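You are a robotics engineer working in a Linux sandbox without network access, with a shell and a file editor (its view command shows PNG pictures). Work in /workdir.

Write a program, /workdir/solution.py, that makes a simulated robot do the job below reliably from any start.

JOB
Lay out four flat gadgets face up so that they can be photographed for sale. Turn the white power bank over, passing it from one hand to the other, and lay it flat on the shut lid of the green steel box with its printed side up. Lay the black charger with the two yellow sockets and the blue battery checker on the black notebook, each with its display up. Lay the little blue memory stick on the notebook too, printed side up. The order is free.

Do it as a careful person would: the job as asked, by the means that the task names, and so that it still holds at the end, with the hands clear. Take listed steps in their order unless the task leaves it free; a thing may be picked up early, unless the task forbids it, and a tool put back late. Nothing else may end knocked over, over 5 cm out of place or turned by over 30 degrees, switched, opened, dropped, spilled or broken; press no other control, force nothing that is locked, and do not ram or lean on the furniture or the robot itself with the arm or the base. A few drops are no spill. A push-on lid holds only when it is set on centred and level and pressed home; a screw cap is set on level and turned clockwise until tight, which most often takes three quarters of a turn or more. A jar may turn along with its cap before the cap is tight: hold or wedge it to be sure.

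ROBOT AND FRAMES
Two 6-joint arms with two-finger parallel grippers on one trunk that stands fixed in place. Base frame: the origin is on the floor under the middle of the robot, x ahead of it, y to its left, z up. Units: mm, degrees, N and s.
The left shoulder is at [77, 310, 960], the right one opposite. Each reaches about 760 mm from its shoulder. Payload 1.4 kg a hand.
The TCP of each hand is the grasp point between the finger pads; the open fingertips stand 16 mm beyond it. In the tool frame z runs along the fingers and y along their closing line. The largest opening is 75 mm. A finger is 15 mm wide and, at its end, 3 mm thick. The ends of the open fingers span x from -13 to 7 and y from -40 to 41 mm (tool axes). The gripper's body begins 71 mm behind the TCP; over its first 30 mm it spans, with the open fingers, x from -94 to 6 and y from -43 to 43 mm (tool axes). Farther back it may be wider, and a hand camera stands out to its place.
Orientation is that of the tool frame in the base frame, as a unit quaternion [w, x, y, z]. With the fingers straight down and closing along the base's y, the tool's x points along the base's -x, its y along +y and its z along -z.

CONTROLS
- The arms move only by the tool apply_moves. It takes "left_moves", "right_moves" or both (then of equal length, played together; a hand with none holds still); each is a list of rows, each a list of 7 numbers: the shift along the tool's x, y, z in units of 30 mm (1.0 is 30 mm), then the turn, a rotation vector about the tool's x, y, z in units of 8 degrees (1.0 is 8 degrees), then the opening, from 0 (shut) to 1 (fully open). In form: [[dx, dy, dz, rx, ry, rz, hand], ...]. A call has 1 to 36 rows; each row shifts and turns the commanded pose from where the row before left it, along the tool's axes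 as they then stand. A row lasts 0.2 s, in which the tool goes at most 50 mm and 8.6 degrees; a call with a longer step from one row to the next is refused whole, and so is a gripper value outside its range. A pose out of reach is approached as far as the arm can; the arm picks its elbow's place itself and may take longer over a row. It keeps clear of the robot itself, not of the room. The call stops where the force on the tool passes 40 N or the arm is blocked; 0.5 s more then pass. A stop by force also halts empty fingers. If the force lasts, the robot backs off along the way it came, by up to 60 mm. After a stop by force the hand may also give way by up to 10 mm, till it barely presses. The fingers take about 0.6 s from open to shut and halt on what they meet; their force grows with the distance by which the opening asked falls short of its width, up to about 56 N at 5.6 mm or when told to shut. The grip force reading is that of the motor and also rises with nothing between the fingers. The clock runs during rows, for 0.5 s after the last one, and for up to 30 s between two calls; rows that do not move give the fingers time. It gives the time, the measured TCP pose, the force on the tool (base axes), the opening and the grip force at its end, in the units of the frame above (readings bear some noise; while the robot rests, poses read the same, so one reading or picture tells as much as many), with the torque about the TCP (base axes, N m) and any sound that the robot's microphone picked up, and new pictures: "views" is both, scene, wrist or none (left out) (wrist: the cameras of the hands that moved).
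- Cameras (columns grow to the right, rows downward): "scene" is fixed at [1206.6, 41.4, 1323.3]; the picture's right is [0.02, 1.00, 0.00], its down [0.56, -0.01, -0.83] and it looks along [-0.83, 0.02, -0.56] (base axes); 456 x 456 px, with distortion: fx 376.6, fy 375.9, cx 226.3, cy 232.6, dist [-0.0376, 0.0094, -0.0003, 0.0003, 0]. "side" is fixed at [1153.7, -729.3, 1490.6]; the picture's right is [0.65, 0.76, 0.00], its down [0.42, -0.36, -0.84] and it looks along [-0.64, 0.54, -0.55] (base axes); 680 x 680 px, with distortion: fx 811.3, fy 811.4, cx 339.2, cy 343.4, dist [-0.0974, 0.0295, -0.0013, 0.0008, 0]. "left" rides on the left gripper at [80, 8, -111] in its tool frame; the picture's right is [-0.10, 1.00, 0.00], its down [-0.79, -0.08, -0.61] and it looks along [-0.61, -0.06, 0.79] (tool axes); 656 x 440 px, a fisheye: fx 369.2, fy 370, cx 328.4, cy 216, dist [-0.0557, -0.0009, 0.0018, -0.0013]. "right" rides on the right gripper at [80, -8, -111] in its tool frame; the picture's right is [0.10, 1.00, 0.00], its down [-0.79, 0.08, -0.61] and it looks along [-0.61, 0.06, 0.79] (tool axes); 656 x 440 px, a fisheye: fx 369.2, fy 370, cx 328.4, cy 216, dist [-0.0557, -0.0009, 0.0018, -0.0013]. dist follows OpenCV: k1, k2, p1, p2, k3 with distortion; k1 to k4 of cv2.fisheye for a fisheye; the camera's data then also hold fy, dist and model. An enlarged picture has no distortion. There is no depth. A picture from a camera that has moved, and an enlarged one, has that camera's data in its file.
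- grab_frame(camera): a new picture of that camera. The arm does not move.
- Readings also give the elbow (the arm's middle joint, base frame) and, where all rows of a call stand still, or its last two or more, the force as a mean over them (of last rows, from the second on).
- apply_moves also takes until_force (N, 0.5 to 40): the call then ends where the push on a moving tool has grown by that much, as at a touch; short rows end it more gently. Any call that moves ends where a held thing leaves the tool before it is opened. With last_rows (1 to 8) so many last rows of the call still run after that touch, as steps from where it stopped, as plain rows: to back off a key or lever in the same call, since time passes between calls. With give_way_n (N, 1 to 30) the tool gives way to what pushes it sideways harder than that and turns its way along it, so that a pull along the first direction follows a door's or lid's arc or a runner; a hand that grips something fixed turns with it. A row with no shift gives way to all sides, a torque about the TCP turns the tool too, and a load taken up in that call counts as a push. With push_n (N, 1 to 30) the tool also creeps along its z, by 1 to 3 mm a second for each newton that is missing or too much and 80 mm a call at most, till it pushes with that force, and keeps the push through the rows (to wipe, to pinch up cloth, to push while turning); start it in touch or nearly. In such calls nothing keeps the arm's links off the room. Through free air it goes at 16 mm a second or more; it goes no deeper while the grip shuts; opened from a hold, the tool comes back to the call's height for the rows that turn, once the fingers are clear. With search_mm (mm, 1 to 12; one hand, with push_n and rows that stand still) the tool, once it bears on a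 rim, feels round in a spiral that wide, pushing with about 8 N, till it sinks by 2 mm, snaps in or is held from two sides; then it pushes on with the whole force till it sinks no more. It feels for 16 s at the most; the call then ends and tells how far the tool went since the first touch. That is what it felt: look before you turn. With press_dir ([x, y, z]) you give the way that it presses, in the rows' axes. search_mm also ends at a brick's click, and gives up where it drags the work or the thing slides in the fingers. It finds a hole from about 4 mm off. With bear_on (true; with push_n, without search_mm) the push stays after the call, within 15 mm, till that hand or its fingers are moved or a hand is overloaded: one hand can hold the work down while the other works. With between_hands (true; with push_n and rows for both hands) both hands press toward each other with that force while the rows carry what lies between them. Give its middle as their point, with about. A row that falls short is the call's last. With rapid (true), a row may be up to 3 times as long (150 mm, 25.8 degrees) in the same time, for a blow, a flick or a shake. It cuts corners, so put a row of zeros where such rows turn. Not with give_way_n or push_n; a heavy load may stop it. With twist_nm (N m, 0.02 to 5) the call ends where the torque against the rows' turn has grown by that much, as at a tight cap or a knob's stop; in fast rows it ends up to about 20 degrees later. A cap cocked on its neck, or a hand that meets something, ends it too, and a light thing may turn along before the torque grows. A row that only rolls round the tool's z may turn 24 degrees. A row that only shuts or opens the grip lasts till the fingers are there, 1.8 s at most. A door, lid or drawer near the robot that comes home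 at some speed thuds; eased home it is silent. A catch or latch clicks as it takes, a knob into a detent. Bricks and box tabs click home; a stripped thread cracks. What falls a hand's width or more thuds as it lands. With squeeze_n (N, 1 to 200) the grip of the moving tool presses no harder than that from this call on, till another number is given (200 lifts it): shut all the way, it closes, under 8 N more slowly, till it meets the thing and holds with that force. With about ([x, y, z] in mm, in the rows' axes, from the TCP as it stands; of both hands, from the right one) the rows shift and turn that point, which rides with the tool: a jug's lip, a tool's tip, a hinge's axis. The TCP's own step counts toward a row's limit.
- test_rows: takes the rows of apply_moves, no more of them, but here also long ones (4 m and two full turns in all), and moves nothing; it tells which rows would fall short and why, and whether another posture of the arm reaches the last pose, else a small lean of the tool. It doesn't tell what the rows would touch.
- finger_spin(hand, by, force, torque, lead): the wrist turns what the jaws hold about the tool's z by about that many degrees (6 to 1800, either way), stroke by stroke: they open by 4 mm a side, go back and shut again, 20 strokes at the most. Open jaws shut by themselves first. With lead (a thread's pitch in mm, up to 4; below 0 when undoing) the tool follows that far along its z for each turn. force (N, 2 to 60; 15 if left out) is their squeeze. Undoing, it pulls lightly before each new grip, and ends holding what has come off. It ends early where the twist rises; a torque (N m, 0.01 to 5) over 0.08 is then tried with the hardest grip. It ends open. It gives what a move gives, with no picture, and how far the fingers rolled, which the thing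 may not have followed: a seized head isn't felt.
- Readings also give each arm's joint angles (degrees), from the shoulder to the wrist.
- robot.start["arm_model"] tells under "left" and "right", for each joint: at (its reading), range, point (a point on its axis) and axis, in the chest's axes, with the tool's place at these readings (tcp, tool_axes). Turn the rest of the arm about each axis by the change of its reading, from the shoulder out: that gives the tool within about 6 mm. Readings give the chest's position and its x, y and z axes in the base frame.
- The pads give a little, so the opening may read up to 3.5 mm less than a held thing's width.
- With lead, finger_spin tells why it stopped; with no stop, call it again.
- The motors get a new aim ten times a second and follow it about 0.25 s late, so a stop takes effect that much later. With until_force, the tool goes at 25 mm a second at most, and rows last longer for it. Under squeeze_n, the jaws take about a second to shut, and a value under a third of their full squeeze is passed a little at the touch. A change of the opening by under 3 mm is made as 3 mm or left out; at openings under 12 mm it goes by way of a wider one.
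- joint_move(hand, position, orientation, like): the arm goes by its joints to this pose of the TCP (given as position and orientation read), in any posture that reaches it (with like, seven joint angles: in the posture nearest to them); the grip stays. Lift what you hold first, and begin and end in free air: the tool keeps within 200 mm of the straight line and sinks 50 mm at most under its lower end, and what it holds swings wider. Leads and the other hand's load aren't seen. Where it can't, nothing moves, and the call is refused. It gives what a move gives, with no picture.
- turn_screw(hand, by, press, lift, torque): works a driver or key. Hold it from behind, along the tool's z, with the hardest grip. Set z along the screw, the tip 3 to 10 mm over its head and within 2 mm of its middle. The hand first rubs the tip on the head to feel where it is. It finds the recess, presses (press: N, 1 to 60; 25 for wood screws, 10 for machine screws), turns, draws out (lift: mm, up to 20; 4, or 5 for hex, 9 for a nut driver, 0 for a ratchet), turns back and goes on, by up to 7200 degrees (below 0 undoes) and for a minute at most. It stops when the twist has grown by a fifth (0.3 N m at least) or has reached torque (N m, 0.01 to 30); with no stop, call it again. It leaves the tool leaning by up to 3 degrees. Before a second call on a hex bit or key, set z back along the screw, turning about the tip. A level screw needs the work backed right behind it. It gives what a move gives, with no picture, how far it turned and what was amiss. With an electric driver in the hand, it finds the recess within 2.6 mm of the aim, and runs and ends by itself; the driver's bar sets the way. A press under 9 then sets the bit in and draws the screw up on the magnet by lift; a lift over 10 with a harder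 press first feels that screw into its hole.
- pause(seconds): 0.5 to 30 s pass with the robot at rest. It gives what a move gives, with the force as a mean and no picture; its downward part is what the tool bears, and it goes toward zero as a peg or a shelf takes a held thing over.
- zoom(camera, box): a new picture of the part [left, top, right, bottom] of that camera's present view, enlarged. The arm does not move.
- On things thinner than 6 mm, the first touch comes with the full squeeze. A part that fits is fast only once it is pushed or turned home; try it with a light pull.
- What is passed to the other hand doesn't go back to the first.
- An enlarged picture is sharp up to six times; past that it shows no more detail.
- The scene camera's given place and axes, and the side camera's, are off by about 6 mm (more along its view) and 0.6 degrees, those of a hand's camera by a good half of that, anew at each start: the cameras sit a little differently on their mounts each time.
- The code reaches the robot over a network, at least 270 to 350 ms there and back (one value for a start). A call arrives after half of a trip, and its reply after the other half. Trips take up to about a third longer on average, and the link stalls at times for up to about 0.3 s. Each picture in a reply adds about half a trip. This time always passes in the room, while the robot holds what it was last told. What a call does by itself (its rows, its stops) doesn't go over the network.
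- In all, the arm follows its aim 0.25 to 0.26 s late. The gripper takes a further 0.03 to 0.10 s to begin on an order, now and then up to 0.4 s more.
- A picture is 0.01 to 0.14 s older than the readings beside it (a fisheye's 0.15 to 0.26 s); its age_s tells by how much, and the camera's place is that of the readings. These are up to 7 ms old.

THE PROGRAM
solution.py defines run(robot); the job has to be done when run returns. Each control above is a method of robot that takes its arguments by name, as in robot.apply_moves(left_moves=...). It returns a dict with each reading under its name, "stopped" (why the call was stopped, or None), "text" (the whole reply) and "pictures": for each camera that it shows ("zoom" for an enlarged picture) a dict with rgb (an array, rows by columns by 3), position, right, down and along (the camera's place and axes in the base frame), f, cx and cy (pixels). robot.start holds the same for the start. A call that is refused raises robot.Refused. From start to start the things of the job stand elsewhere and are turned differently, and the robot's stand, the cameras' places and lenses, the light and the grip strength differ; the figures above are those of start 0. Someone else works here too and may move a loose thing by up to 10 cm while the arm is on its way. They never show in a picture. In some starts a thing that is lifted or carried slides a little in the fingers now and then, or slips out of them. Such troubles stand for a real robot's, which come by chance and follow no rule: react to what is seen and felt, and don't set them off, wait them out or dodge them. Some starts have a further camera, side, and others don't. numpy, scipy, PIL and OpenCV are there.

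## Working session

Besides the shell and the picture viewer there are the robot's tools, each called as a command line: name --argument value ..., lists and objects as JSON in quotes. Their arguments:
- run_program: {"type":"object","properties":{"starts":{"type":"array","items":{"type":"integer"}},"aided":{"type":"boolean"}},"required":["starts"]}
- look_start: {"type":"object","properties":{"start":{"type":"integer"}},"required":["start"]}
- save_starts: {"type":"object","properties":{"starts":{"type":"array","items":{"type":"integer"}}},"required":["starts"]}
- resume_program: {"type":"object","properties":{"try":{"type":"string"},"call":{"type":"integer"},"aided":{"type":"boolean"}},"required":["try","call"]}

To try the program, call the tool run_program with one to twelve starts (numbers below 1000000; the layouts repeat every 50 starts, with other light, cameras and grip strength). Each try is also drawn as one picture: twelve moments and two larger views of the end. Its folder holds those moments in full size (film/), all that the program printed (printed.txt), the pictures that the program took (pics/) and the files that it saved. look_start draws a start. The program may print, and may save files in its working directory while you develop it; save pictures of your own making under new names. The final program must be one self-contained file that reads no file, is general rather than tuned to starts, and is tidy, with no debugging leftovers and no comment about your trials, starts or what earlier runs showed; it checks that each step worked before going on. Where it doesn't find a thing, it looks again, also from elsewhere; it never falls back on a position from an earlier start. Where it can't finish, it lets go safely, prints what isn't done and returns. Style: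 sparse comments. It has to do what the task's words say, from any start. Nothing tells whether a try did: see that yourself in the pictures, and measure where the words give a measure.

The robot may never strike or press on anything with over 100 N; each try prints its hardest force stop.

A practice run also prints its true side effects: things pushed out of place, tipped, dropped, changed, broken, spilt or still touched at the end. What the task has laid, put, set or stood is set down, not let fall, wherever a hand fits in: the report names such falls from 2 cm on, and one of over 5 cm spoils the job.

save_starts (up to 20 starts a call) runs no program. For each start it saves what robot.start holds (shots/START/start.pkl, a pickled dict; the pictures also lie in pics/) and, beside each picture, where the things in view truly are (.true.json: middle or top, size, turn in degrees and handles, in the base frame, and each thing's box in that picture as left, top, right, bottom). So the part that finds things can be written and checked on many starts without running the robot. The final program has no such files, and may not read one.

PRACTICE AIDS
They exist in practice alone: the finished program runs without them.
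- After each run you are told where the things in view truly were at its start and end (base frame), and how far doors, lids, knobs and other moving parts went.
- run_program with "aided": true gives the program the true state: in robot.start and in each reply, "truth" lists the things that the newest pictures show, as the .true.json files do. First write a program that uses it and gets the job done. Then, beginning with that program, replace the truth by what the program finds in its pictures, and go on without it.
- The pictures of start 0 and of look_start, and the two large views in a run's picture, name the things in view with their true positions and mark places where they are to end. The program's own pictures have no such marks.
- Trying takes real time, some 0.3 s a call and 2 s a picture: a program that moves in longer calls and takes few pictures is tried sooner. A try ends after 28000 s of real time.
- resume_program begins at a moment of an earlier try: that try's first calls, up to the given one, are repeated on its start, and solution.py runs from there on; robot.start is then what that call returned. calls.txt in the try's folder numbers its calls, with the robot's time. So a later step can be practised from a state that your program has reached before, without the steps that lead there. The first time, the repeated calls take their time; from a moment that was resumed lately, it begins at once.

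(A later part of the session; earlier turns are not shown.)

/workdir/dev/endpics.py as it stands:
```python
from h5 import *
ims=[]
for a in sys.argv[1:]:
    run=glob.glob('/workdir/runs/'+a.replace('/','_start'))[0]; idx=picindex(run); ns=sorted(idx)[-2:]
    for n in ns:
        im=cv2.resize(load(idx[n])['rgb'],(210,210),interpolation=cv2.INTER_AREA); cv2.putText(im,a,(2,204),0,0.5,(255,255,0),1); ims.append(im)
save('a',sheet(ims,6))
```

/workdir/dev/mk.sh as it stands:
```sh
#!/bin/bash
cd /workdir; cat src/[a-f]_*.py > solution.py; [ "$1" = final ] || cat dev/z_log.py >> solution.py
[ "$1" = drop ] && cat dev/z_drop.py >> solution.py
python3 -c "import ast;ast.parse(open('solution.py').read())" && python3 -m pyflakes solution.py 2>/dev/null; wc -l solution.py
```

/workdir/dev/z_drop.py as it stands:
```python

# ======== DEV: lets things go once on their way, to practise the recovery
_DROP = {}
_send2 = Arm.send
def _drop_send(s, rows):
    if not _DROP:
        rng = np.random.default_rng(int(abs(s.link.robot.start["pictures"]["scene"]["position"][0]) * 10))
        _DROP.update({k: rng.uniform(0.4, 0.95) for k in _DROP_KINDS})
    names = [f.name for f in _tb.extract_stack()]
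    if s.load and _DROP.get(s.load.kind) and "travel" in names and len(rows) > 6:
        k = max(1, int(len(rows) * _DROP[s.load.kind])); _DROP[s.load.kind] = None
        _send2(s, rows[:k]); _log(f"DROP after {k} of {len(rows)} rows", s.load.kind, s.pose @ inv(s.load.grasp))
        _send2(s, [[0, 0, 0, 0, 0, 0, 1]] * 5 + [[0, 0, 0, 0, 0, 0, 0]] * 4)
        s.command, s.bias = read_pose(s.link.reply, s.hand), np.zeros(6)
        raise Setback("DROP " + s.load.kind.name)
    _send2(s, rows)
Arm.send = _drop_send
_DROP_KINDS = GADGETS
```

run_program --starts '[275,276,277,278,279,280,281,282,283,284]'

```text
start 275: the program ran to its end; ended at 249 s after 158 calls; force stops 0; side effects: none; picture: runs/039_start275/film.png
truly, at the start (base frame, mm): power bank middle [479.0, 42.0, 728.0], turned 87.0 degrees; battery box lid middle [469.0, 198.0, 792.0], turned to -0.0 degrees (shut 0.0, open 105.0); black dual charger middle [343.0, -178.0, 736.0], turned 80.0 degrees; notebook middle [639.0, -144.0, 726.0], turned 102.0 degrees; blue battery checker middle [394.0, -63.0, 729.0], turned 168.0 degrees; usb stick middle [401.0, -376.0, 724.0], turned 88.0 degrees; dual charger current roller middle [336.0, -138.0, 751.0], turned to -0.0 degrees (shut 0.0, open 360.0); dual charger start key middle [355.0, -142.0, 753.0], slid to -0.0 (shut 0.0, open 2.0); dual charger store key middle [364.0, -143.0, 753.0], slid to -0.0 (shut 0.0, open 2.0); dual charger right socket middle [374.0, -170.0, 734.0], slid to -0.0 (shut 0.0, open 0.0); dual charger left socket middle [370.0, -197.0, 734.0], slid to -0.0 (shut 0.0, open 0.0); lid middle [635.0, 580.0, 930.0], turned -90.0 degrees; battery checker socket middle [399.0, -39.0, 729.0], slid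 to -0.0 (shut 0.0, open 0.0); water bottle middle [635.0, 580.0, 826.0], turned -90.0 degrees; mug middle [635.0, 460.0, 767.0], turned 30.0 degrees; green steel battery box middle [470.0, 194.0, 757.0], turned 0.0 degrees
truly, at the end (base frame, mm): power bank middle [464.0, 206.0, 801.0], turned -90.0 degrees; battery box lid middle [469.0, 198.0, 792.0], turned to -0.0 degrees (shut 0.0, open 105.0); black dual charger middle [653.0, -123.0, 749.0], turned 12.0 degrees; notebook middle [639.0, -144.0, 726.0], turned 102.0 degrees; blue battery checker middle [559.0, -130.0, 742.0], turned 102.0 degrees; usb stick middle [604.0, -200.0, 737.0], turned 12.0 degrees; battery box catch middle [470.0, 117.0, 799.0], turned to 0.0 degrees (shut 0.0, open 90.0); green steel battery box middle [470.0, 194.0, 757.0], turned 0.0 degrees; kitchen scale middle [430.0, -600.0, 729.0], turned -90.0 degrees; kitchen scale tare button middle [344.0, -655.0, 739.0], slid to -0.0 (shut 0.0, open 2.0)
truly, parts that move: battery box lid turns from 0 (shut) to 105 (open) degrees: -0 at the start, -0 to -0 on the way, -0 at the end; dual charger current roller turns from 0 (shut) to 360 (open) degrees: -0 at the start, -0 to -0 on the way, -0 at the end; dual charger start key slides from 0 (shut) to 2 (open) mm: -0 at the start, -0 to -0 on the way, -0 at the end; dual charger store key slides from 0 (shut) to 2 (open) mm: -0 at the start, -0 to -0 on the way, -0 at the end; dual charger right socket slides from 0 (shut) to 0 (open) mm: -0 at the start, -0 to 0.3 on the way, -0 at the end; dual charger left socket slides from 0 (shut) to 0 (open) mm: -0 at the start, -0 to -0 on the way, -0 at the end; battery checker socket slides from 0 (shut) to 0 (open) mm: -0 at the start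, -0 to 0.3 on the way, -0 at the end; battery box catch turns from 0 (shut) to 90 (open) degrees: 0 at the start, 0 to 0 on the way, 0 at the end
Done: all four things lie in their places.
calls 158 t 244

start 276: the program ran to its end; ended at 260 s after 150 calls; force stops 0; side effects: none; picture: runs/039_start276/film.png
truly, at the start (base frame, mm): power bank middle [479.0, 142.0, 728.0], turned 87.0 degrees; battery box lid middle [469.0, 298.0, 792.0], turned to -0.0 degrees (shut 0.0, open 105.0); black dual charger middle [482.0, -116.0, 736.0], turned -19.0 degrees; notebook middle [682.0, -25.0, 726.0], turned -95.0 degrees; blue battery checker middle [424.0, 63.0, 729.0], turned -7.0 degrees; usb stick middle [538.0, -259.0, 724.0], turned -45.0 degrees; battery box catch middle [470.0, 217.0, 799.0], turned to 0.0 degrees (shut 0.0, open 90.0); dual charger current roller middle [522.0, -115.0, 751.0], turned to -0.0 degrees (shut 0.0, open 360.0); battery checker socket middle [421.0, 39.0, 729.0], slid to -0.0 (shut 0.0, open 0.0); green steel battery box middle [470.0, 294.0, 757.0], turned 0.0 degrees; dual charger power inlet middle [510.0, -95.0, 734.0], slid to -0.0 (shut 0.0, open 0.0); orange flight battery middle [651.0, 198.0, 733.0], turned 1.0 degrees; purple flight battery middle [651.0, 132.0, 733.0], turned -4.0 degrees; green flight battery middle [651.0, 262.0, 733.0], turned -2.0 degrees; steel parts dish middle [655.0, -235.0, 741.0], turned -90.0 degrees; blue flight battery middle [651.0, 328.0, 733.0], turned 3.0 degrees
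truly, at the end (base frame, mm): power bank middle [462.0, 306.0, 801.0], turned -89.0 degrees; battery box lid middle [469.0, 298.0, 792.0], turned to -0.0 degrees (shut 0.0, open 105.0); black dual charger middle [680.0, -65.0, 749.0], turned -5.0 degrees; notebook middle [682.0, -25.0, 726.0], turned -95.0 degrees; blue battery checker middle [634.0, 17.0, 742.0], turned -5.0 degrees; usb stick middle [589.0, -47.0, 737.0], turned 82.0 degrees; battery box catch middle [470.0, 217.0, 799.0], turned to 0.0 degrees (shut 0.0, open 90.0); green steel battery box middle [470.0, 294.0, 757.0], turned 0.0 degrees; kitchen scale tare button middle [344.0, -555.0, 739.0], slid to -0.0 (shut 0.0, open 2.0); kitchen scale middle [430.0, -500.0, 729.0], turned -90.0 degrees
truly, parts that move: battery box lid turns from 0 (shut) to 105 (open) degrees: -0 at the start, -0 to -0 on the way, -0 at the end; battery box catch turns from 0 (shut) to 90 (open) degrees: 0 at the start, 0 to 0 on the way, 0 at the end; dual charger current roller turns from 0 (shut) to 360 (open) degrees: -0 at the start, -0 to -0 on the way, -0 at the end; battery checker socket slides from 0 (shut) to 0 (open) mm: -0 at the start, -0 to 0.3 on the way, -0 at the end; dual charger power inlet slides from 0 (shut) to 0 (open) mm: -0 at the start, -0 to -0 on the way, -0 at the end; kitchen scale tare button slides from 0 (shut) to 2 (open) mm: -0 at the start, -0 to -0 on the way, -0 at the end; dual charger left socket slides from 0 (shut) to 0 (open) mm: -0 at the start, -0 to -0 on the way, -0 at the end; dual charger right socket slides from 0 (shut) to 0 (open) mm: -0 at the start, -0 to -0 on the way, -0 at the end
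Done: all four things lie in their places.
calls 150 t 254

start 277: the program ran to its end; ended at 264 s after 148 calls; force stops 0; side effects: none; picture: runs/039_start277/film.png
truly, at the start (base frame, mm): power bank middle [379.0, 42.0, 728.0], turned 87.0 degrees; battery box lid middle [369.0, 198.0, 792.0], turned to -0.0 degrees (shut 0.0, open 105.0); black dual charger middle [260.0, -301.0, 736.0], turned 137.0 degrees; notebook middle [599.0, -155.0, 726.0], turned 95.0 degrees; blue battery checker middle [292.0, -179.0, 729.0], turned -121.0 degrees; usb stick middle [387.0, -306.0, 724.0], turned 130.0 degrees; battery box catch middle [370.0, 117.0, 799.0], turned to 0.0 degrees (shut 0.0, open 90.0); dual charger store key middle [242.0, -264.0, 753.0], slid to -0.0 (shut 0.0, open 2.0); dual charger start key middle [236.0, -271.0, 753.0], slid to -0.0 (shut 0.0, open 2.0); dual charger current roller middle [223.0, -285.0, 751.0], turned to -0.0 degrees (shut 0.0, open 360.0); dual charger right socket middle [270.0, -270.0, 734.0], slid to -0.0 (shut 0.0, open 0.0); dual charger left socket middle [291.0, -289.0, 734.0], slid to -0.0 (shut 0.0, open 0.0); green steel battery box middle [370.0, 194.0, 757.0], turned 0.0 degrees; battery checker socket middle [271.0, -166.0, 729.0], slid to -0.0 (shut 0.0, open 0.0); purple flight battery middle [551.0, 32.0, 733.0], turned -4.0 degrees; orange flight battery middle [551.0, 98.0, 733.0], turned 1.0 degrees
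truly, at the end (base frame, mm): power bank middle [369.0, 204.0, 801.0], turned -90.0 degrees; battery box lid middle [369.0, 198.0, 792.0], turned to -0.0 degrees (shut 0.0, open 105.0); black dual charger middle [537.0, -162.0, 749.0], turned 95.0 degrees; notebook middle [599.0, -155.0, 726.0], turned 95.0 degrees; blue battery checker middle [626.0, -178.0, 742.0], turned -175.0 degrees; usb stick middle [616.0, -119.0, 737.0], turned -176.0 degrees; battery box catch middle [370.0, 117.0, 799.0], turned to 0.0 degrees (shut 0.0, open 90.0); green steel battery box middle [370.0, 194.0, 757.0], turned 0.0 degrees; sponge middle [535.0, 350.0, 736.0]; dual charger power inlet middle [506.0, -145.0, 747.0], slid to -0.0 (shut 0.0, open 0.0); blue flight battery middle [551.0, 228.0, 733.0], turned 3.0 degrees; mug middle [535.0, 460.0, 767.0], turned 30.0 degrees; kitchen scale middle [330.0, -600.0, 729.0], turned -90.0 degrees; dual charger current roller middle [520.0, -126.0, 764.0], turned to -0.0 degrees (shut 0.0, open 360.0); steel parts dish middle [555.0, -335.0, 741.0], turned -90.0 degrees; green flight battery middle [551.0, 162.0, 733.0], turned -2.0 degrees
truly, parts that move: battery box lid turns from 0 (shut) to 105 (open) degrees: -0 at the start, -0 to -0 on the way, -0 at the end; battery box catch turns from 0 (shut) to 90 (open) degrees: 0 at the start, 0 to 0 on the way, 0 at the end; dual charger store key slides from 0 (shut) to 2 (open) mm: -0 at the start, -0 to -0 on the way, -0 at the end; dual charger start key slides from 0 (shut) to 2 (open) mm: -0 at the start, -0 to -0 on the way, -0 at the end; dual charger current roller turns from 0 (shut) to 360 (open) degrees: -0 at the start, -0 to -0 on the way, -0 at the end; dual charger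 right socket slides from 0 (shut) to 0 (open) mm: -0 at the start, -0 to 0.3 on the way, -0 at the end; dual charger left socket slides from 0 (shut) to 0 (open) mm: -0 at the start, -0 to 0.3 on the way, -0 at the end; battery checker socket slides from 0 (shut) to 0 (open) mm: -0 at the start, -0 to 0.3 on the way, -0 at the end
Done: all four things lie in their places.
calls 148 t 259

start 278: the program ran to its end; ended at 278 s after 168 calls; force stops 0; side effects: none; picture: runs/039_start278/film.png
truly, at the start (base frame, mm): power bank middle [429.0, 42.0, 728.0], turned 87.0 degrees; battery box lid middle [419.0, 198.0, 792.0], turned to -0.0 degrees (shut 0.0, open 105.0); black dual charger middle [317.0, -232.0, 736.0], turned -81.0 degrees; notebook middle [567.0, -131.0, 726.0], turned -98.0 degrees; blue battery checker middle [302.0, 7.0, 729.0], turned 26.0 degrees; usb stick middle [430.0, -428.0, 724.0], turned 153.0 degrees; dual charger store key middle [308.0, -272.0, 753.0], slid to -0.0 (shut 0.0, open 2.0); dual charger start key middle [318.0, -270.0, 753.0], slid to -0.0 (shut 0.0, open 2.0); dual charger current roller middle [337.0, -267.0, 751.0], turned to -0.0 degrees (shut 0.0, open 360.0); dual charger power inlet middle [349.0, -247.0, 734.0], slid to -0.0 (shut 0.0, open 0.0); lid middle [585.0, 580.0, 930.0], turned -90.0 degrees; battery checker socket middle [313.0, -15.0, 729.0], slid to -0.0 (shut 0.0, open 0.0); green steel battery box middle [420.0, 194.0, 757.0], turned 0.0 degrees; mug middle [585.0, 460.0, 767.0], turned 30.0 degrees; battery box catch middle [420.0, 117.0, 799.0], turned to 0.0 degrees (shut 0.0, open 90.0); water bottle middle [585.0, 580.0, 826.0], turned -90.0 degrees
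truly, at the end (base frame, mm): power bank middle [416.0, 200.0, 801.0], turned -89.0 degrees; battery box lid middle [419.0, 198.0, 792.0], turned to -0.0 degrees (shut 0.0, open 105.0); black dual charger middle [582.0, -137.0, 749.0], turned 83.0 degrees; notebook middle [567.0, -131.0, 726.0], turned -98.0 degrees; blue battery checker middle [490.0, -148.0, 742.0], turned 82.0 degrees; usb stick middle [517.0, -82.0, 737.0], turned 172.0 degrees; green steel battery box middle [420.0, 194.0, 757.0], turned 0.0 degrees; battery box catch middle [420.0, 117.0, 799.0], turned to 0.0 degrees (shut 0.0, open 90.0); battery checker socket middle [514.0, -151.0, 742.0], slid to -0.0 (shut 0.0, open 0.0); kitchen scale middle [380.0, -600.0, 729.0], turned -90.0 degrees; sponge middle [585.0, 350.0, 736.0]; kitchen scale tare button middle [294.0, -655.0, 739.0], slid to -0.0 (shut 0.0, open 2.0); mug middle [585.0, 460.0, 767.0], turned 30.0 degrees; dual charger power inlet middle [555.0, -114.0, 747.0], slid to -0.0 (shut 0.0, open 0.0); blue flight battery middle [601.0, 228.0, 733.0], turned 3.0 degrees
truly, parts that move: battery box lid turns from 0 (shut) to 105 (open) degrees: -0 at the start, -0 to -0 on the way, -0 at the end; dual charger store key slides from 0 (shut) to 2 (open) mm: -0 at the start, -0 to -0 on the way, -0 at the end; dual charger start key slides from 0 (shut) to 2 (open) mm: -0 at the start, -0 to -0 on the way, -0 at the end; dual charger current roller turns from 0 (shut) to 360 (open) degrees: -0 at the start, -0 to -0 on the way, -0 at the end; dual charger power inlet slides from 0 (shut) to 0 (open) mm: -0 at the start, -0 to -0 on the way, -0 at the end; battery checker socket slides from 0 (shut) to 0 (open) mm: -0 at the start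, -0 to 0.3 on the way, -0 at the end; battery box catch turns from 0 (shut) to 90 (open) degrees: 0 at the start, 0 to 0 on the way, 0 at the end; kitchen scale tare button slides from 0 (shut) to 2 (open) mm: -0 at the start, -0 to -0 on the way, -0 at the end
Setback: the memory stick isn't where it was
Done: all four things lie in their places.
calls 168 t 273

start 279: the program ran to its end; ended at 251 s after 148 calls; force stops 0; side effects: none; picture: runs/039_start279/film.png
truly, at the start (base frame, mm): power bank middle [479.0, 92.0, 728.0], turned 87.0 degrees; battery box lid middle [469.0, 248.0, 792.0], turned to -0.0 degrees (shut 0.0, open 105.0); black dual charger middle [362.0, -178.0, 736.0], turned 56.0 degrees; notebook middle [625.0, -62.0, 726.0], turned 71.0 degrees; blue battery checker middle [430.0, -27.0, 729.0], turned 114.0 degrees; usb stick middle [460.0, -323.0, 724.0], turned -68.0 degrees; dual charger start key middle [388.0, -150.0, 753.0], slid to -0.0 (shut 0.0, open 2.0); dual charger store key middle [396.0, -155.0, 753.0], slid to -0.0 (shut 0.0, open 2.0); dual charger current roller middle [372.0, -139.0, 751.0], turned to -0.0 degrees (shut 0.0, open 360.0); dual charger power inlet middle [349.0, -145.0, 734.0], slid to -0.0 (shut 0.0, open 0.0); battery box catch middle [470.0, 167.0, 799.0], turned to 0.0 degrees (shut 0.0, open 90.0); battery checker socket middle [453.0, -17.0, 729.0], slid to -0.0 (shut 0.0, open 0.0); green steel battery box middle [470.0, 244.0, 757.0], turned 0.0 degrees; steel parts dish middle [655.0, -285.0, 741.0], turned -90.0 degrees; purple flight battery middle [651.0, 82.0, 733.0], turned -4.0 degrees; orange flight battery middle [651.0, 148.0, 733.0], turned 1.0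 degrees
truly, at the end (base frame, mm): power bank middle [468.0, 256.0, 801.0], turned -90.0 degrees; battery box lid middle [469.0, 248.0, 792.0], turned to -0.0 degrees (shut 0.0, open 105.0); black dual charger middle [656.0, -90.0, 749.0], turned -19.0 degrees; notebook middle [625.0, -62.0, 726.0], turned 71.0 degrees; blue battery checker middle [568.0, -18.0, 742.0], turned 71.0 degrees; usb stick middle [554.0, -87.0, 737.0], turned -18.0 degrees; battery box catch middle [470.0, 167.0, 799.0], turned to 0.0 degrees (shut 0.0, open 90.0); green steel battery box middle [470.0, 244.0, 757.0], turned 0.0 degrees; kitchen scale middle [430.0, -550.0, 729.0], turned -90.0 degrees; kitchen scale tare button middle [344.0, -605.0, 739.0], slid to -0.0 (shut 0.0, open 2.0)
truly, parts that move: battery box lid turns from 0 (shut) to 105 (open) degrees: -0 at the start, -0 to -0 on the way, -0 at the end; dual charger start key slides from 0 (shut) to 2 (open) mm: -0 at the start, -0 to -0 on the way, -0 at the end; dual charger store key slides from 0 (shut) to 2 (open) mm: -0 at the start, -0 to -0 on the way, -0 at the end; dual charger current roller turns from 0 (shut) to 360 (open) degrees: -0 at the start, -0 to -0 on the way, -0 at the end; dual charger power inlet slides from 0 (shut) to 0 (open) mm: -0 at the start, -0 to -0 on the way, -0 at the end; battery box catch turns from 0 (shut) to 90 (open) degrees: 0 at the start, 0 to 0 on the way, 0 at the end; battery checker socket slides from 0 (shut) to 0 (open) mm: -0 at the start, -0 to 0.3 on the way, -0 at the end; kitchen scale tare button slides from 0 (shut) to 2 (open) mm: -0 at the start, -0 to -0 on the way, -0 at the end
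Done: all four things lie in their places.
calls 148 t 246

start 280: the program ran to its end; ended at 329 s after 190 calls; force stops 0; side effects: none; picture: runs/039_start280/film.png
truly, at the start (base frame, mm): power bank middle [429.0, 92.0, 728.0], turned 87.0 degrees; battery box lid middle [419.0, 248.0, 792.0], turned to -0.0 degrees (shut 0.0, open 105.0); black dual charger middle [402.0, -344.0, 736.0], turned -90.0 degrees; notebook middle [578.0, -103.0, 726.0], turned -97.0 degrees; blue battery checker middle [294.0, 59.0, 729.0], turned -134.0 degrees; usb stick middle [425.0, -126.0, 724.0], turned -117.0 degrees; battery box catch middle [420.0, 167.0, 799.0], turned to 0.0 degrees (shut 0.0, open 90.0); battery checker socket middle [277.0, 76.0, 729.0], slid to -0.0 (shut 0.0, open 0.0); green steel battery box middle [420.0, 244.0, 757.0], turned 0.0 degrees; dual charger left socket middle [372.0, -330.0, 734.0], slid to -0.0 (shut 0.0, open 0.0); dual charger right socket middle [373.0, -358.0, 734.0], slid to -0.0 (shut 0.0, open 0.0); dual charger current roller middle [416.0, -382.0, 751.0], turned to -0.0 degrees (shut 0.0, open 360.0); dual charger power inlet middle [432.0, -363.0, 734.0], slid to -0.0 (shut 0.0, open 0.0); purple flight battery middle [601.0, 82.0, 733.0], turned -4.0 degrees; orange flight battery middle [601.0, 148.0, 733.0], turned 1.0 degrees; steel parts dish middle [605.0, -285.0, 741.0], turned -90.0 degrees
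truly, at the end (base frame, mm): power bank middle [421.0, 257.0, 801.0], turned -89.0 degrees; battery box lid middle [419.0, 248.0, 792.0], turned to -0.0 degrees (shut 0.0, open 105.0); black dual charger middle [615.0, -85.0, 749.0], turned -7.0 degrees; notebook middle [578.0, -103.0, 726.0], turned -97.0 degrees; blue battery checker middle [522.0, -71.0, 742.0], turned -98.0 degrees; usb stick middle [510.0, -141.0, 737.0], turned 173.0 degrees; battery box catch middle [420.0, 167.0, 799.0], turned to 0.0 degrees (shut 0.0, open 90.0); green steel battery box middle [420.0, 244.0, 757.0], turned 0.0 degrees; kitchen scale middle [380.0, -550.0, 729.0], turned -90.0 degrees; kitchen scale tare button middle [294.0, -605.0, 739.0], slid to -0.0 (shut 0.0, open 2.0); battery checker socket middle [497.0, -68.0, 742.0], slid to -0.0 (shut 0.0, open 0.0); blue flight battery middle [601.0, 278.0, 733.0], turned 3.0 degrees; sponge middle [585.0, 400.0, 736.0]; green flight battery middle [601.0, 212.0, 733.0], turned -2.0 degrees
truly, parts that move: battery box lid turns from 0 (shut) to 105 (open) degrees: -0 at the start, -0 to -0 on the way, -0 at the end; battery box catch turns from 0 (shut) to 90 (open) degrees: 0 at the start, 0 to 0 on the way, 0 at the end; battery checker socket slides from 0 (shut) to 0 (open) mm: -0 at the start, -0 to 0.3 on the way, -0 at the end; dual charger left socket slides from 0 (shut) to 0 (open) mm: -0 at the start, -0 to 0.3 on the way, -0 at the end; dual charger right socket slides from 0 (shut) to 0 (open) mm: -0 at the start, -0 to -0 on the way, -0 at the end; dual charger current roller turns from 0 (shut) to 360 (open) degrees: -0 at the start, -0 to -0 on the way, -0 at the end; dual charger power inlet slides from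 0 (shut) to 0 (open) mm: -0 at the start, -0 to -0 on the way, -0 at the end; kitchen scale tare button slides from 0 (shut) to 2 (open) mm: -0 at the start, -0 to -0 on the way, -0 at the end
Setback: the right arm was stopped: stopped in row 5 (right hand): the held thing left the tool; the commanded pose is now the measured one
Setback: the right arm was stopped: stopped in row 4 (right hand): the held thing left the tool; the commanded pose is now the measured one
Done: all four things lie in their places.
calls 190 t 324

start 281: the program ran to its end; ended at 265 s after 150 calls; force stops 0; side effects: none; picture: runs/039_start281/film.png
truly, at the start (base frame, mm): power bank middle [479.0, 92.0, 728.0], turned 87.0 degrees; battery box lid middle [469.0, 248.0, 792.0], turned to -0.0 degrees (shut 0.0, open 105.0); black dual charger middle [389.0, -187.0, 736.0], turned -53.0 degrees; notebook middle [566.0, -79.0, 726.0], turned -179.0 degrees; blue battery checker middle [351.0, -42.0, 729.0], turned -122.0 degrees; usb stick middle [533.0, -313.0, 724.0], turned 97.0 degrees; battery box catch middle [470.0, 167.0, 799.0], turned to 0.0 degrees (shut 0.0, open 90.0); dual charger current roller middle [423.0, -209.0, 751.0], turned to -0.0 degrees (shut 0.0, open 360.0); dual charger power inlet middle [424.0, -185.0, 734.0], slid to -0.0 (shut 0.0, open 0.0); battery checker socket middle [330.0, -29.0, 729.0], slid to -0.0 (shut 0.0, open 0.0); green steel battery box middle [470.0, 244.0, 757.0], turned 0.0 degrees; steel parts dish middle [655.0, -285.0, 741.0], turned -90.0 degrees; orange flight battery middle [651.0, 148.0, 733.0], turned 1.0 degrees; purple flight battery middle [651.0, 82.0, 733.0], turned -4.0 degrees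; green flight battery middle [651.0, 212.0, 733.0], turned -2.0 degrees; kitchen scale middle [430.0, -550.0, 729.0], turned -90.0 degrees
truly, at the end (base frame, mm): power bank middle [471.0, 252.0, 801.0], turned -90.0 degrees; battery box lid middle [469.0, 248.0, 792.0], turned to -0.0 degrees (shut 0.0, open 105.0); black dual charger middle [555.0, -38.0, 749.0], turned 1.0 degrees; notebook middle [566.0, -79.0, 726.0], turned -179.0 degrees; blue battery checker middle [572.0, -124.0, 742.0], turned 91.0 degrees; usb stick middle [516.0, -135.0, 737.0], turned -89.0 degrees; battery box catch middle [470.0, 167.0, 799.0], turned to 0.0 degrees (shut 0.0, open 90.0); green steel battery box middle [470.0, 244.0, 757.0], turned 0.0 degrees; kitchen scale tare button middle [344.0, -605.0, 739.0], slid to -0.0 (shut 0.0, open 2.0); kitchen scale middle [430.0, -550.0, 729.0], turned -90.0 degrees
truly, parts that move: battery box lid turns from 0 (shut) to 105 (open) degrees: -0 at the start, -0 to -0 on the way, -0 at the end; battery box catch turns from 0 (shut) to 90 (open) degrees: 0 at the start, 0 to 0 on the way, 0 at the end; dual charger current roller turns from 0 (shut) to 360 (open) degrees: -0 at the start, -0 to -0 on the way, -0 at the end; dual charger power inlet slides from 0 (shut) to 0 (open) mm: -0 at the start, -0 to -0 on the way, -0 at the end; battery checker socket slides from 0 (shut) to 0 (open) mm: -0 at the start, -0 to 0.3 on the way, -0 at the end; kitchen scale tare button slides from 0 (shut) to 2 (open) mm: -0 at the start, -0 to -0 on the way, -0 at the end; dual charger store key slides from 0 (shut) to 2 (open) mm: -0 at the start, -0 to -0 on the way, -0 at the end; dual charger start key slides from 0 (shut) to 2 (open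) mm: -0 at the start, -0 to -0 on the way, -0 at the end
Done: all four things lie in their places.
calls 150 t 260

start 282: the program ran to its end; ended at 321 s after 191 calls; force stops 0; side effects: none; picture: runs/039_start282/film.png
truly, at the start (base frame, mm): power bank middle [429.0, 142.0, 728.0], turned 87.0 degrees; battery box lid middle [419.0, 298.0, 792.0], turned to -0.0 degrees (shut 0.0, open 105.0); black dual charger middle [396.0, -137.0, 736.0], turned -90.0 degrees; notebook middle [613.0, -7.0, 726.0], turned 84.0 degrees; blue battery checker middle [306.0, 74.0, 729.0], turned 27.0 degrees; usb stick middle [447.0, -288.0, 724.0], turned -28.0 degrees; battery box catch middle [420.0, 217.0, 799.0], turned to 0.0 degrees (shut 0.0, open 90.0); green steel battery box middle [420.0, 294.0, 757.0], turned 0.0 degrees; dual charger store key middle [381.0, -175.0, 753.0], slid to -0.0 (shut 0.0, open 2.0); dual charger start key middle [390.0, -175.0, 753.0], slid to -0.0 (shut 0.0, open 2.0); dual charger left socket middle [366.0, -123.0, 734.0], slid to -0.0 (shut 0.0, open 0.0); dual charger right socket middle [366.0, -151.0, 734.0], slid to -0.0 (shut 0.0, open 0.0); dual charger current roller middle [410.0, -175.0, 751.0], turned to -0.0 degrees (shut 0.0, open 360.0); battery checker socket middle [317.0, 52.0, 729.0], slid to -0.0 (shut 0.0, open 0.0); dual charger power inlet middle [425.0, -157.0, 734.0], slid to -0.0 (shut 0.0, open 0.0); orange flight battery middle [601.0, 198.0, 733.0], turned 1.0 degrees
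truly, at the end (base frame, mm): power bank middle [412.0, 304.0, 801.0], turned -93.0 degrees; battery box lid middle [419.0, 298.0, 792.0], turned to -0.0 degrees (shut 0.0, open 105.0); black dual charger middle [647.0, 13.0, 749.0], turned -5.0 degrees; notebook middle [613.0, -7.0, 726.0], turned 84.0 degrees; blue battery checker middle [548.0, 20.0, 742.0], turned 84.0 degrees; usb stick middle [550.0, -47.0, 737.0], turned -6.0 degrees; battery box catch middle [420.0, 217.0, 799.0], turned to 0.0 degrees (shut 0.0, open 90.0); green steel battery box middle [420.0, 294.0, 757.0], turned 0.0 degrees; kitchen scale tare button middle [294.0, -555.0, 739.0], slid to -0.0 (shut 0.0, open 2.0); kitchen scale middle [380.0, -500.0, 729.0], turned -90.0 degrees
truly, parts that move: battery box lid turns from 0 (shut) to 105 (open) degrees: -0 at the start, -0 to -0 on the way, -0 at the end; battery box catch turns from 0 (shut) to 90 (open) degrees: 0 at the start, 0 to 0 on the way, 0 at the end; dual charger store key slides from 0 (shut) to 2 (open) mm: -0 at the start, -0 to -0 on the way, -0 at the end; dual charger start key slides from 0 (shut) to 2 (open) mm: -0 at the start, -0 to -0 on the way, -0 at the end; dual charger left socket slides from 0 (shut) to 0 (open) mm: -0 at the start, -0 to 0.3 on the way, -0 at the end; dual charger right socket slides from 0 (shut) to 0 (open) mm: -0 at the start, -0 to -0 on the way, -0 at the end; dual charger current roller turns from 0 (shut) to 360 (open) degrees: -0 at the start, -0 to -0 on the way, -0 at the end; battery checker socket slides from 0 (shut) to 0 (open) mm: -0 at the start, -0 to 0.3 on the way, -0 at the end
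Setback: the right arm was stopped: stopped in row 9 (right hand): the held thing left the tool; the commanded pose is now the measured one
Done: all four things lie in their places.
calls 191 t 316

start 283: the program ran to its end; ended at 281 s after 162 calls; force stops 0; side effects: none; picture: runs/039_start283/film.png
truly, at the start (base frame, mm): power bank middle [429.0, 92.0, 728.0], turned 87.0 degrees; battery box lid middle [419.0, 248.0, 792.0], turned to -0.0 degrees (shut 0.0, open 105.0); black dual charger middle [387.0, -242.0, 736.0], turned 137.0 degrees; notebook middle [615.0, -119.0, 726.0], turned 91.0 degrees; blue battery checker middle [340.0, -45.0, 729.0], turned -135.0 degrees; usb stick middle [389.0, -346.0, 724.0], turned 33.0 degrees; dual charger start key middle [363.0, -212.0, 753.0], slid to -0.0 (shut 0.0, open 2.0); dual charger current roller middle [350.0, -226.0, 751.0], turned to -0.0 degrees (shut 0.0, open 360.0); dual charger store key middle [370.0, -205.0, 753.0], slid to -0.0 (shut 0.0, open 2.0); dual charger power inlet middle [352.0, -250.0, 734.0], slid to -0.0 (shut 0.0, open 0.0); battery box catch middle [420.0, 167.0, 799.0], turned to 0.0 degrees (shut 0.0, open 90.0); battery checker socket middle [323.0, -28.0, 729.0], slid to -0.0 (shut 0.0, open 0.0); green steel battery box middle [420.0, 244.0, 757.0], turned 0.0 degrees; steel parts dish middle [605.0, -285.0, 741.0], turned -90.0 degrees; purple flight battery middle [601.0, 82.0, 733.0], turned -4.0 degrees; orange flight battery middle [601.0, 148.0, 733.0], turned 1.0 degrees
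truly, at the end (base frame, mm): power bank middle [422.0, 256.0, 801.0], turned -90.0 degrees; battery box lid middle [419.0, 248.0, 792.0], turned to -0.0 degrees (shut 0.0, open 105.0); black dual charger middle [647.0, -140.0, 749.0], turned -180.0 degrees; notebook middle [615.0, -119.0, 726.0], turned 91.0 degrees; blue battery checker middle [547.0, -102.0, 742.0], turned 91.0 degrees; usb stick middle [554.0, -169.0, 737.0], turned 1.0 degrees; battery box catch middle [420.0, 167.0, 799.0], turned to 0.0 degrees (shut 0.0, open 90.0); green steel battery box middle [420.0, 244.0, 757.0], turned 0.0 degrees; kitchen scale middle [380.0, -550.0, 729.0], turned -90.0 degrees; kitchen scale tare button middle [294.0, -605.0, 739.0], slid to -0.0 (shut 0.0, open 2.0); blue flight battery middle [601.0, 278.0, 733.0], turned 3.0 degrees; sponge middle [585.0, 400.0, 736.0]; green flight battery middle [601.0, 212.0, 733.0], turned -2.0 degrees
truly, parts that move: battery box lid turns from 0 (shut) to 105 (open) degrees: -0 at the start, -0 to -0 on the way, -0 at the end; dual charger start key slides from 0 (shut) to 2 (open) mm: -0 at the start, -0 to -0 on the way, -0 at the end; dual charger current roller turns from 0 (shut) to 360 (open) degrees: -0 at the start, -0 to -0 on the way, -0 at the end; dual charger store key slides from 0 (shut) to 2 (open) mm: -0 at the start, -0 to -0 on the way, -0 at the end; dual charger power inlet slides from 0 (shut) to 0 (open) mm: -0 at the start, -0 to -0 on the way, -0 at the end; battery box catch turns from 0 (shut) to 90 (open) degrees: 0 at the start, 0 to 0 on the way, 0 at the end; battery checker socket slides from 0 (shut) to 0 (open) mm: -0 at the start, -0 to 0.3 on the way, -0 at the end; kitchen scale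 tare button slides from 0 (shut) to 2 (open) mm: -0 at the start, -0 to -0 on the way, -0 at the end
Setback: the memory stick was moved
Done: all four things lie in their places.
calls 162 t 276

start 284: the program ran to its end; ended at 257 s after 156 calls; force stops 0; side effects: none; picture: runs/039_start284/film.png
truly, at the start (base frame, mm): power bank middle [479.0, 142.0, 728.0], turned 87.0 degrees; battery box lid middle [469.0, 298.0, 792.0], turned to -0.0 degrees (shut 0.0, open 105.0); black dual charger middle [363.0, -278.0, 736.0], turned -33.0 degrees; notebook middle [694.0, -35.0, 726.0], turned 179.0 degrees; blue battery checker middle [496.0, 53.0, 729.0], turned 2.0 degrees; usb stick middle [522.0, -338.0, 724.0], turned 69.0 degrees; dual charger current roller middle [402.0, -287.0, 751.0], turned to -0.0 degrees (shut 0.0, open 360.0); dual charger power inlet middle [395.0, -264.0, 734.0], slid to -0.0 (shut 0.0, open 0.0); dual charger start key middle [392.0, -303.0, 753.0], slid to -0.0 (shut 0.0, open 2.0); dual charger store key middle [387.0, -311.0, 753.0], slid to -0.0 (shut 0.0, open 2.0); battery box catch middle [470.0, 217.0, 799.0], turned to 0.0 degrees (shut 0.0, open 90.0); battery checker socket middle [496.0, 28.0, 729.0], slid to -0.0 (shut 0.0, open 0.0); green steel battery box middle [470.0, 294.0, 757.0], turned 0.0 degrees; steel parts dish middle [655.0, -235.0, 741.0], turned -90.0 degrees; kitchen scale middle [430.0, -500.0, 729.0], turned -90.0 degrees; purple flight battery middle [651.0, 132.0, 733.0], turned -4.0 degrees
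truly, at the end (base frame, mm): power bank middle [466.0, 304.0, 801.0], turned -90.0 degrees; battery box lid middle [469.0, 298.0, 792.0], turned to -0.0 degrees (shut 0.0, open 105.0); black dual charger middle [688.0, -59.0, 749.0], turned -1.0 degrees; notebook middle [694.0, -35.0, 726.0], turned 179.0 degrees; blue battery checker middle [674.0, 32.0, 742.0], turned -1.0 degrees; usb stick middle [659.0, -123.0, 737.0], turned -1.0 degrees; battery box catch middle [470.0, 217.0, 799.0], turned to 0.0 degrees (shut 0.0, open 90.0); green steel battery box middle [470.0, 294.0, 757.0], turned 0.0 degrees; kitchen scale tare button middle [344.0, -555.0, 739.0], slid to -0.0 (shut 0.0, open 2.0); kitchen scale middle [430.0, -500.0, 729.0], turned -90.0 degrees
truly, parts that move: battery box lid turns from 0 (shut) to 105 (open) degrees: -0 at the start, -0 to -0 on the way, -0 at the end; dual charger current roller turns from 0 (shut) to 360 (open) degrees: -0 at the start, -0 to -0 on the way, -0 at the end; dual charger power inlet slides from 0 (shut) to 0 (open) mm: -0 at the start, -0 to -0 on the way, -0 at the end; dual charger start key slides from 0 (shut) to 2 (open) mm: -0 at the start, -0 to -0 on the way, -0 at the end; dual charger store key slides from 0 (shut) to 2 (open) mm: -0 at the start, -0 to -0 on the way, -0 at the end; battery box catch turns from 0 (shut) to 90 (open) degrees: 0 at the start, 0 to 0 on the way, 0 at the end; battery checker socket slides from 0 (shut) to 0 (open) mm: -0 at the start, -0 to 0.3 on the way, -0 at the end; kitchen scale tare button slides from 0 (shut) to 2 (open) mm: -0 at the start, -0 to -0 on the way, -0 at the end
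Setback: the power bank was moved
Done: all four things lie in their places.
calls 156 t 252
```

```bash
cd /workdir && python3 dev/endpics.py 039/275 039/276 039/277 039/278 039/279 039/280 039/281 039/282 039/283 039/284 && rm -rf src_bak_039 && cp -r src src_bak_039; for s in 280 282; do grep -n -B6 -A1 "held thing left" runs/039_start$s/log.txt | grep -v "settle\|look " | cut -c1-200; done
```

```text
146-  69  121.3         line(right, <401.5 -340.8 743.5 az-89.4 t-27.0 r0.0>, 5) -> None at <401.0 -339.8 744.3 az-89.3 t-26.8 r-0.5> w74.7 F[ 0.  -0.6  1.3]
147-  69  121.3         <- True at <401.0 -339.8 744.3 az-89.3 t-26.8 r-0.5> w74.7 F[ 0.  -0.6  1.3]
148-  70  123.0       set_width(right, 0) -> None at <401.1 -340.4 744.3 az-89.3 t-26.8 r-0.3> w63.1 F[1.1 0.6 3.1]
149-  71  125.1       line(right, <401.1 -340.4 766.3 az-89.3 t-26.8 r-0.3>, 6) -> None at <399.0 -340.9 765.6 az-89.5 t-26.7 r-1.0> w63.1 F[-0.1  0.2 -4.9]
150-  72  125.1     lay(right, [612.2 -136.8 749.5 y-7.1], notebook)
151-  72  125.1       travel(right, <607.8 -136.2 785.3 az-7.1 t-27.0 r0.0>)
152:  73  128.2         STOPPED stopped in row 5 (right hand): the held thing left the tool; the commanded pose is now the measured one
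153:  73  128.2         !! travel: Setback the right arm was stopped: stopped in row 5 (right hand): the held thing left the tool; the commanded pose is now the measured one
154:  73  128.2       !! lay: Setback the right arm was stopped: stopped in row 5 (right hand): the held thing left the tool; the commanded pose is now the measured one
155:  73  128.2     !! gadget_step: Setback the right arm was stopped: stopped in row 5 (right hand): the held thing left the tool; the commanded pose is now the measured one
156-  73  128.2   recover()
--
185-  90  157.7         line(right, <407.8 -334.5 743.7 az93.6 t20.0 r0.0>, 5) -> None at <405.8 -334.5 742.6 az93.5 t19.8 r0.1> w75.0 F[-0.4 -0.2  2.3]
186-  90  157.7         <- True at <405.8 -334.5 742.6 az93.5 t19.8 r0.1> w75.0 F[-0.4 -0.2  2.3]
187-  91  159.4       set_width(right, 0) -> None at <407.2 -334.8 742.4 az93.3 t19.8 r-0.0> w63.1 F[-1.3  0.3  1.7]
188-  92  161.6       line(right, <407.2 -334.8 764.4 az93.3 t19.8 r-0.0>, 6) -> None at <404.0 -335.4 762.7 az93.2 t19.9 r0.4> w63.1 F[-0.2  0.2 -5. ]
189-  93  161.6     lay(right, [596.5 -116.7 749.5 y82.9], notebook)
190-  93  161.6       travel(right, <595.0 -129.0 783.4 az-97.1 t20.0 r0.0>)
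191:  94  164.6         STOPPED stopped in row 4 (right hand): the held thing left the tool; the commanded pose is now the measured one
192:  94  164.6         !! travel: Setback the right arm was stopped: stopped in row 4 (right hand): the held thing left the tool; the commanded pose is now the measured one
193:  94  164.6       !! lay: Setback the right arm was stopped: stopped in row 4 (right hand): the held thing left the tool; the commanded pose is now the measured one
194:  94  164.6     !! gadget_step: Setback the right arm was stopped: stopped in row 4 (right hand): the held thing left the tool; the commanded pose is now the measured one
195-  94  164.6   recover()
228- 113  195.2         <- True at <401.5 114.2 738.0 az-3.4 t-19.9 r-0.4> w74.4 F[-1.2 -0.7  1.4]
229- 114  196.9       set_width(right, 0) -> None at <401.7 115.1 738.1 az-3.4 t-19.8 r-0.1> w67.5 F[-4.8 -4.6  1.8]
230- 115  198.9       line(right, <401.7 115.1 760.1 az-3.4 t-19.8 r-0.1>, 6) -> None at <402.1 114.1 758.8 az-3.5 t-19.4 r-0.2> w67.5 F[ 3.8  7.6 -6.1]
231- 116  198.9     pass_over(power bank)
232- 116  198.9       plan_pass(power bank, right, ([-26.8  -0.  -10.1] [ 31.3   0.  177.3]), left, <14.2 0.0 10.1 az-0.0 t-25.0 r0.0>) -> ([400. -20. 890.] [-87.8  23.5  23.5]) 
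233- 116  198.9       travel(right, ([376.7 -30.1 903.4] [ -51.8 -122.  -111. ]))
234: 117  203.2         STOPPED stopped in row 9 (right hand): the held thing left the tool; the commanded pose is now the measured one
235: 117  203.2         !! travel: Setback the right arm was stopped: stopped in row 9 (right hand): the held thing left the tool; the commanded pose is now the measured one
236: 117  203.2       !! pass_over: Setback the right arm was stopped: stopped in row 9 (right hand): the held thing left the tool; the commanded pose is now the measured one
237: 117  203.2     !! turning_step: Setback the right arm was stopped: stopped in row 9 (right hand): the held thing left the tool; the commanded pose is now the measured one
238- 117  203.2   recover()
```

View /workdir/v/a.png

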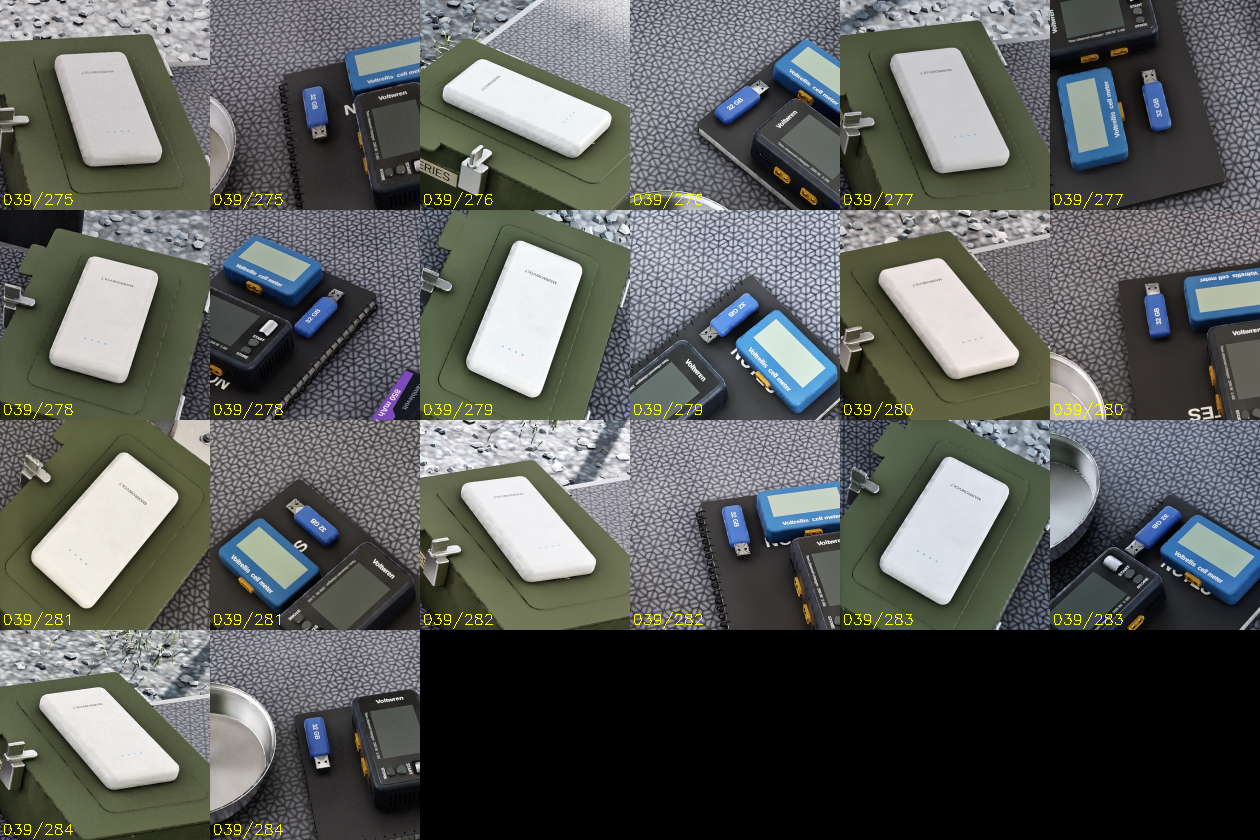

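```bash
cd /workdir && dev/mk.sh final && tail -5 solution.py && grep -c "_log\|DEV\|pickle" solution.py; grep -n "#" solution.py | grep -v "# ----" | cut -c1-150; md5sum solution.py
```

```text
1885 solution.py
        print("Not done: " + "; ".join(flaws) if flaws else "Done: all four things lie in their places.")


def run(robot):
    Job(robot).run()
0
172:# Rim of a finger as its camera sees it, in tool axes; y counts outward from the pad.
302:            score = score + np.maximum(runs, -0.7 * runs).mean(-1)   # the ground may be darker than the fingers
387:    size: tuple                   # of the body: length, width, height
388:    corner: float                 # radius of the upright edges
389:    bevel: float                  # radius of the level edges
390:    weight: float                 # N
391:    tone: str                     # the colour by which it stands out
392:    least_fit: float              # from which it counts as found
393:    proud: tuple = (0, 0, 0, 0)   # plug, sockets or spiral at its back, front, right and left
394:    marks: tuple = ()             # light patches on its face: x from, x to, y from, y to
407:BY_FACE = (CHARGER, CHECKER)   # found by the markings on their faces, the rest by their outlines
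409:LEAN_GAIN = {CHARGER: 0.1, CHECKER: 0.1, BANK: 0.2}   # how much better a propped pose has to fit than a flat one
445:        clipped = ramp(blur(self.rgb[..., 2], 0.6 / cell), 222, 240)   # too bright to tell the blues apart
581:PRINTS = {BANK: (bank_print, 0.04), STICK: (stick_print, 0.018)}   # how print is measured, and from where it counts
606:        # An edge is seen to move only across the plane that it spans with the eye.
738:# For each thing: opening to come down with, height of the fingertips over its underside, offsets along it.
811:        self.shunned = []   # poses of a hand at which a step has failed
1061:    back = eye[:, 0] + eye[:, 2] * np.tan(np.radians(tilt + 18))   # the spot shows clear of the fingers
1075:FRICTION = np.array([0.18, 0.15, 0.08, 0.23, 0.29, 0.24])   # degrees, with the arm drawn in
1076:FRICTION_GROWTH = 1.25                                      # degrees more for each metre of lever
1077:FLEX = np.array([0, 2.0, 0, 3.5, 0, 0])                     # unread degrees for each metre of lever
1078:STIFFNESS = np.array([1.4, 1.4, 1.4, 0.2, 0.22, 0.22])      # N m a degree
1079:# An arm's errors: of its six joints, of the tool's turn, and of its place among the things.
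1083:PRESS = 5.5  # N on a thing that is drawn along the table
1084:SAG = 10.0   # degrees by which a load may have tipped in the fingers
1091:SETBACKS = (Setback, ValueError)   # a fit or a plan with nothing to go on raises the latter
1097:    grasp: np.ndarray   # the tool in the thing's axes
1130:        self.load, self.force = None, np.zeros(3)   # what the hand is to exert on its load, or with its fingertips
1132:        swing = 70 * SIDE[hand] if x < 550 and y * SIDE[hand] > 0 else 0   # out of the scene camera's way
1376:# How far from the power bank's middle two hands hold it: from opposite faces, or both from the same one.
1392:        self.decoys = {kind: [] for kind in KINDS}   # where a close look didn't bear a find out
1530:        if kind in BY_FACE and fit < kind.least_fit and not close:   # it may have fallen onto something
1540:        # The hand's shadow blurs how far off a plain thing is; a face that glares leaves only the near end to go by.
3a28ba651ee496680dae3b00b605fc6b  solution.py
```

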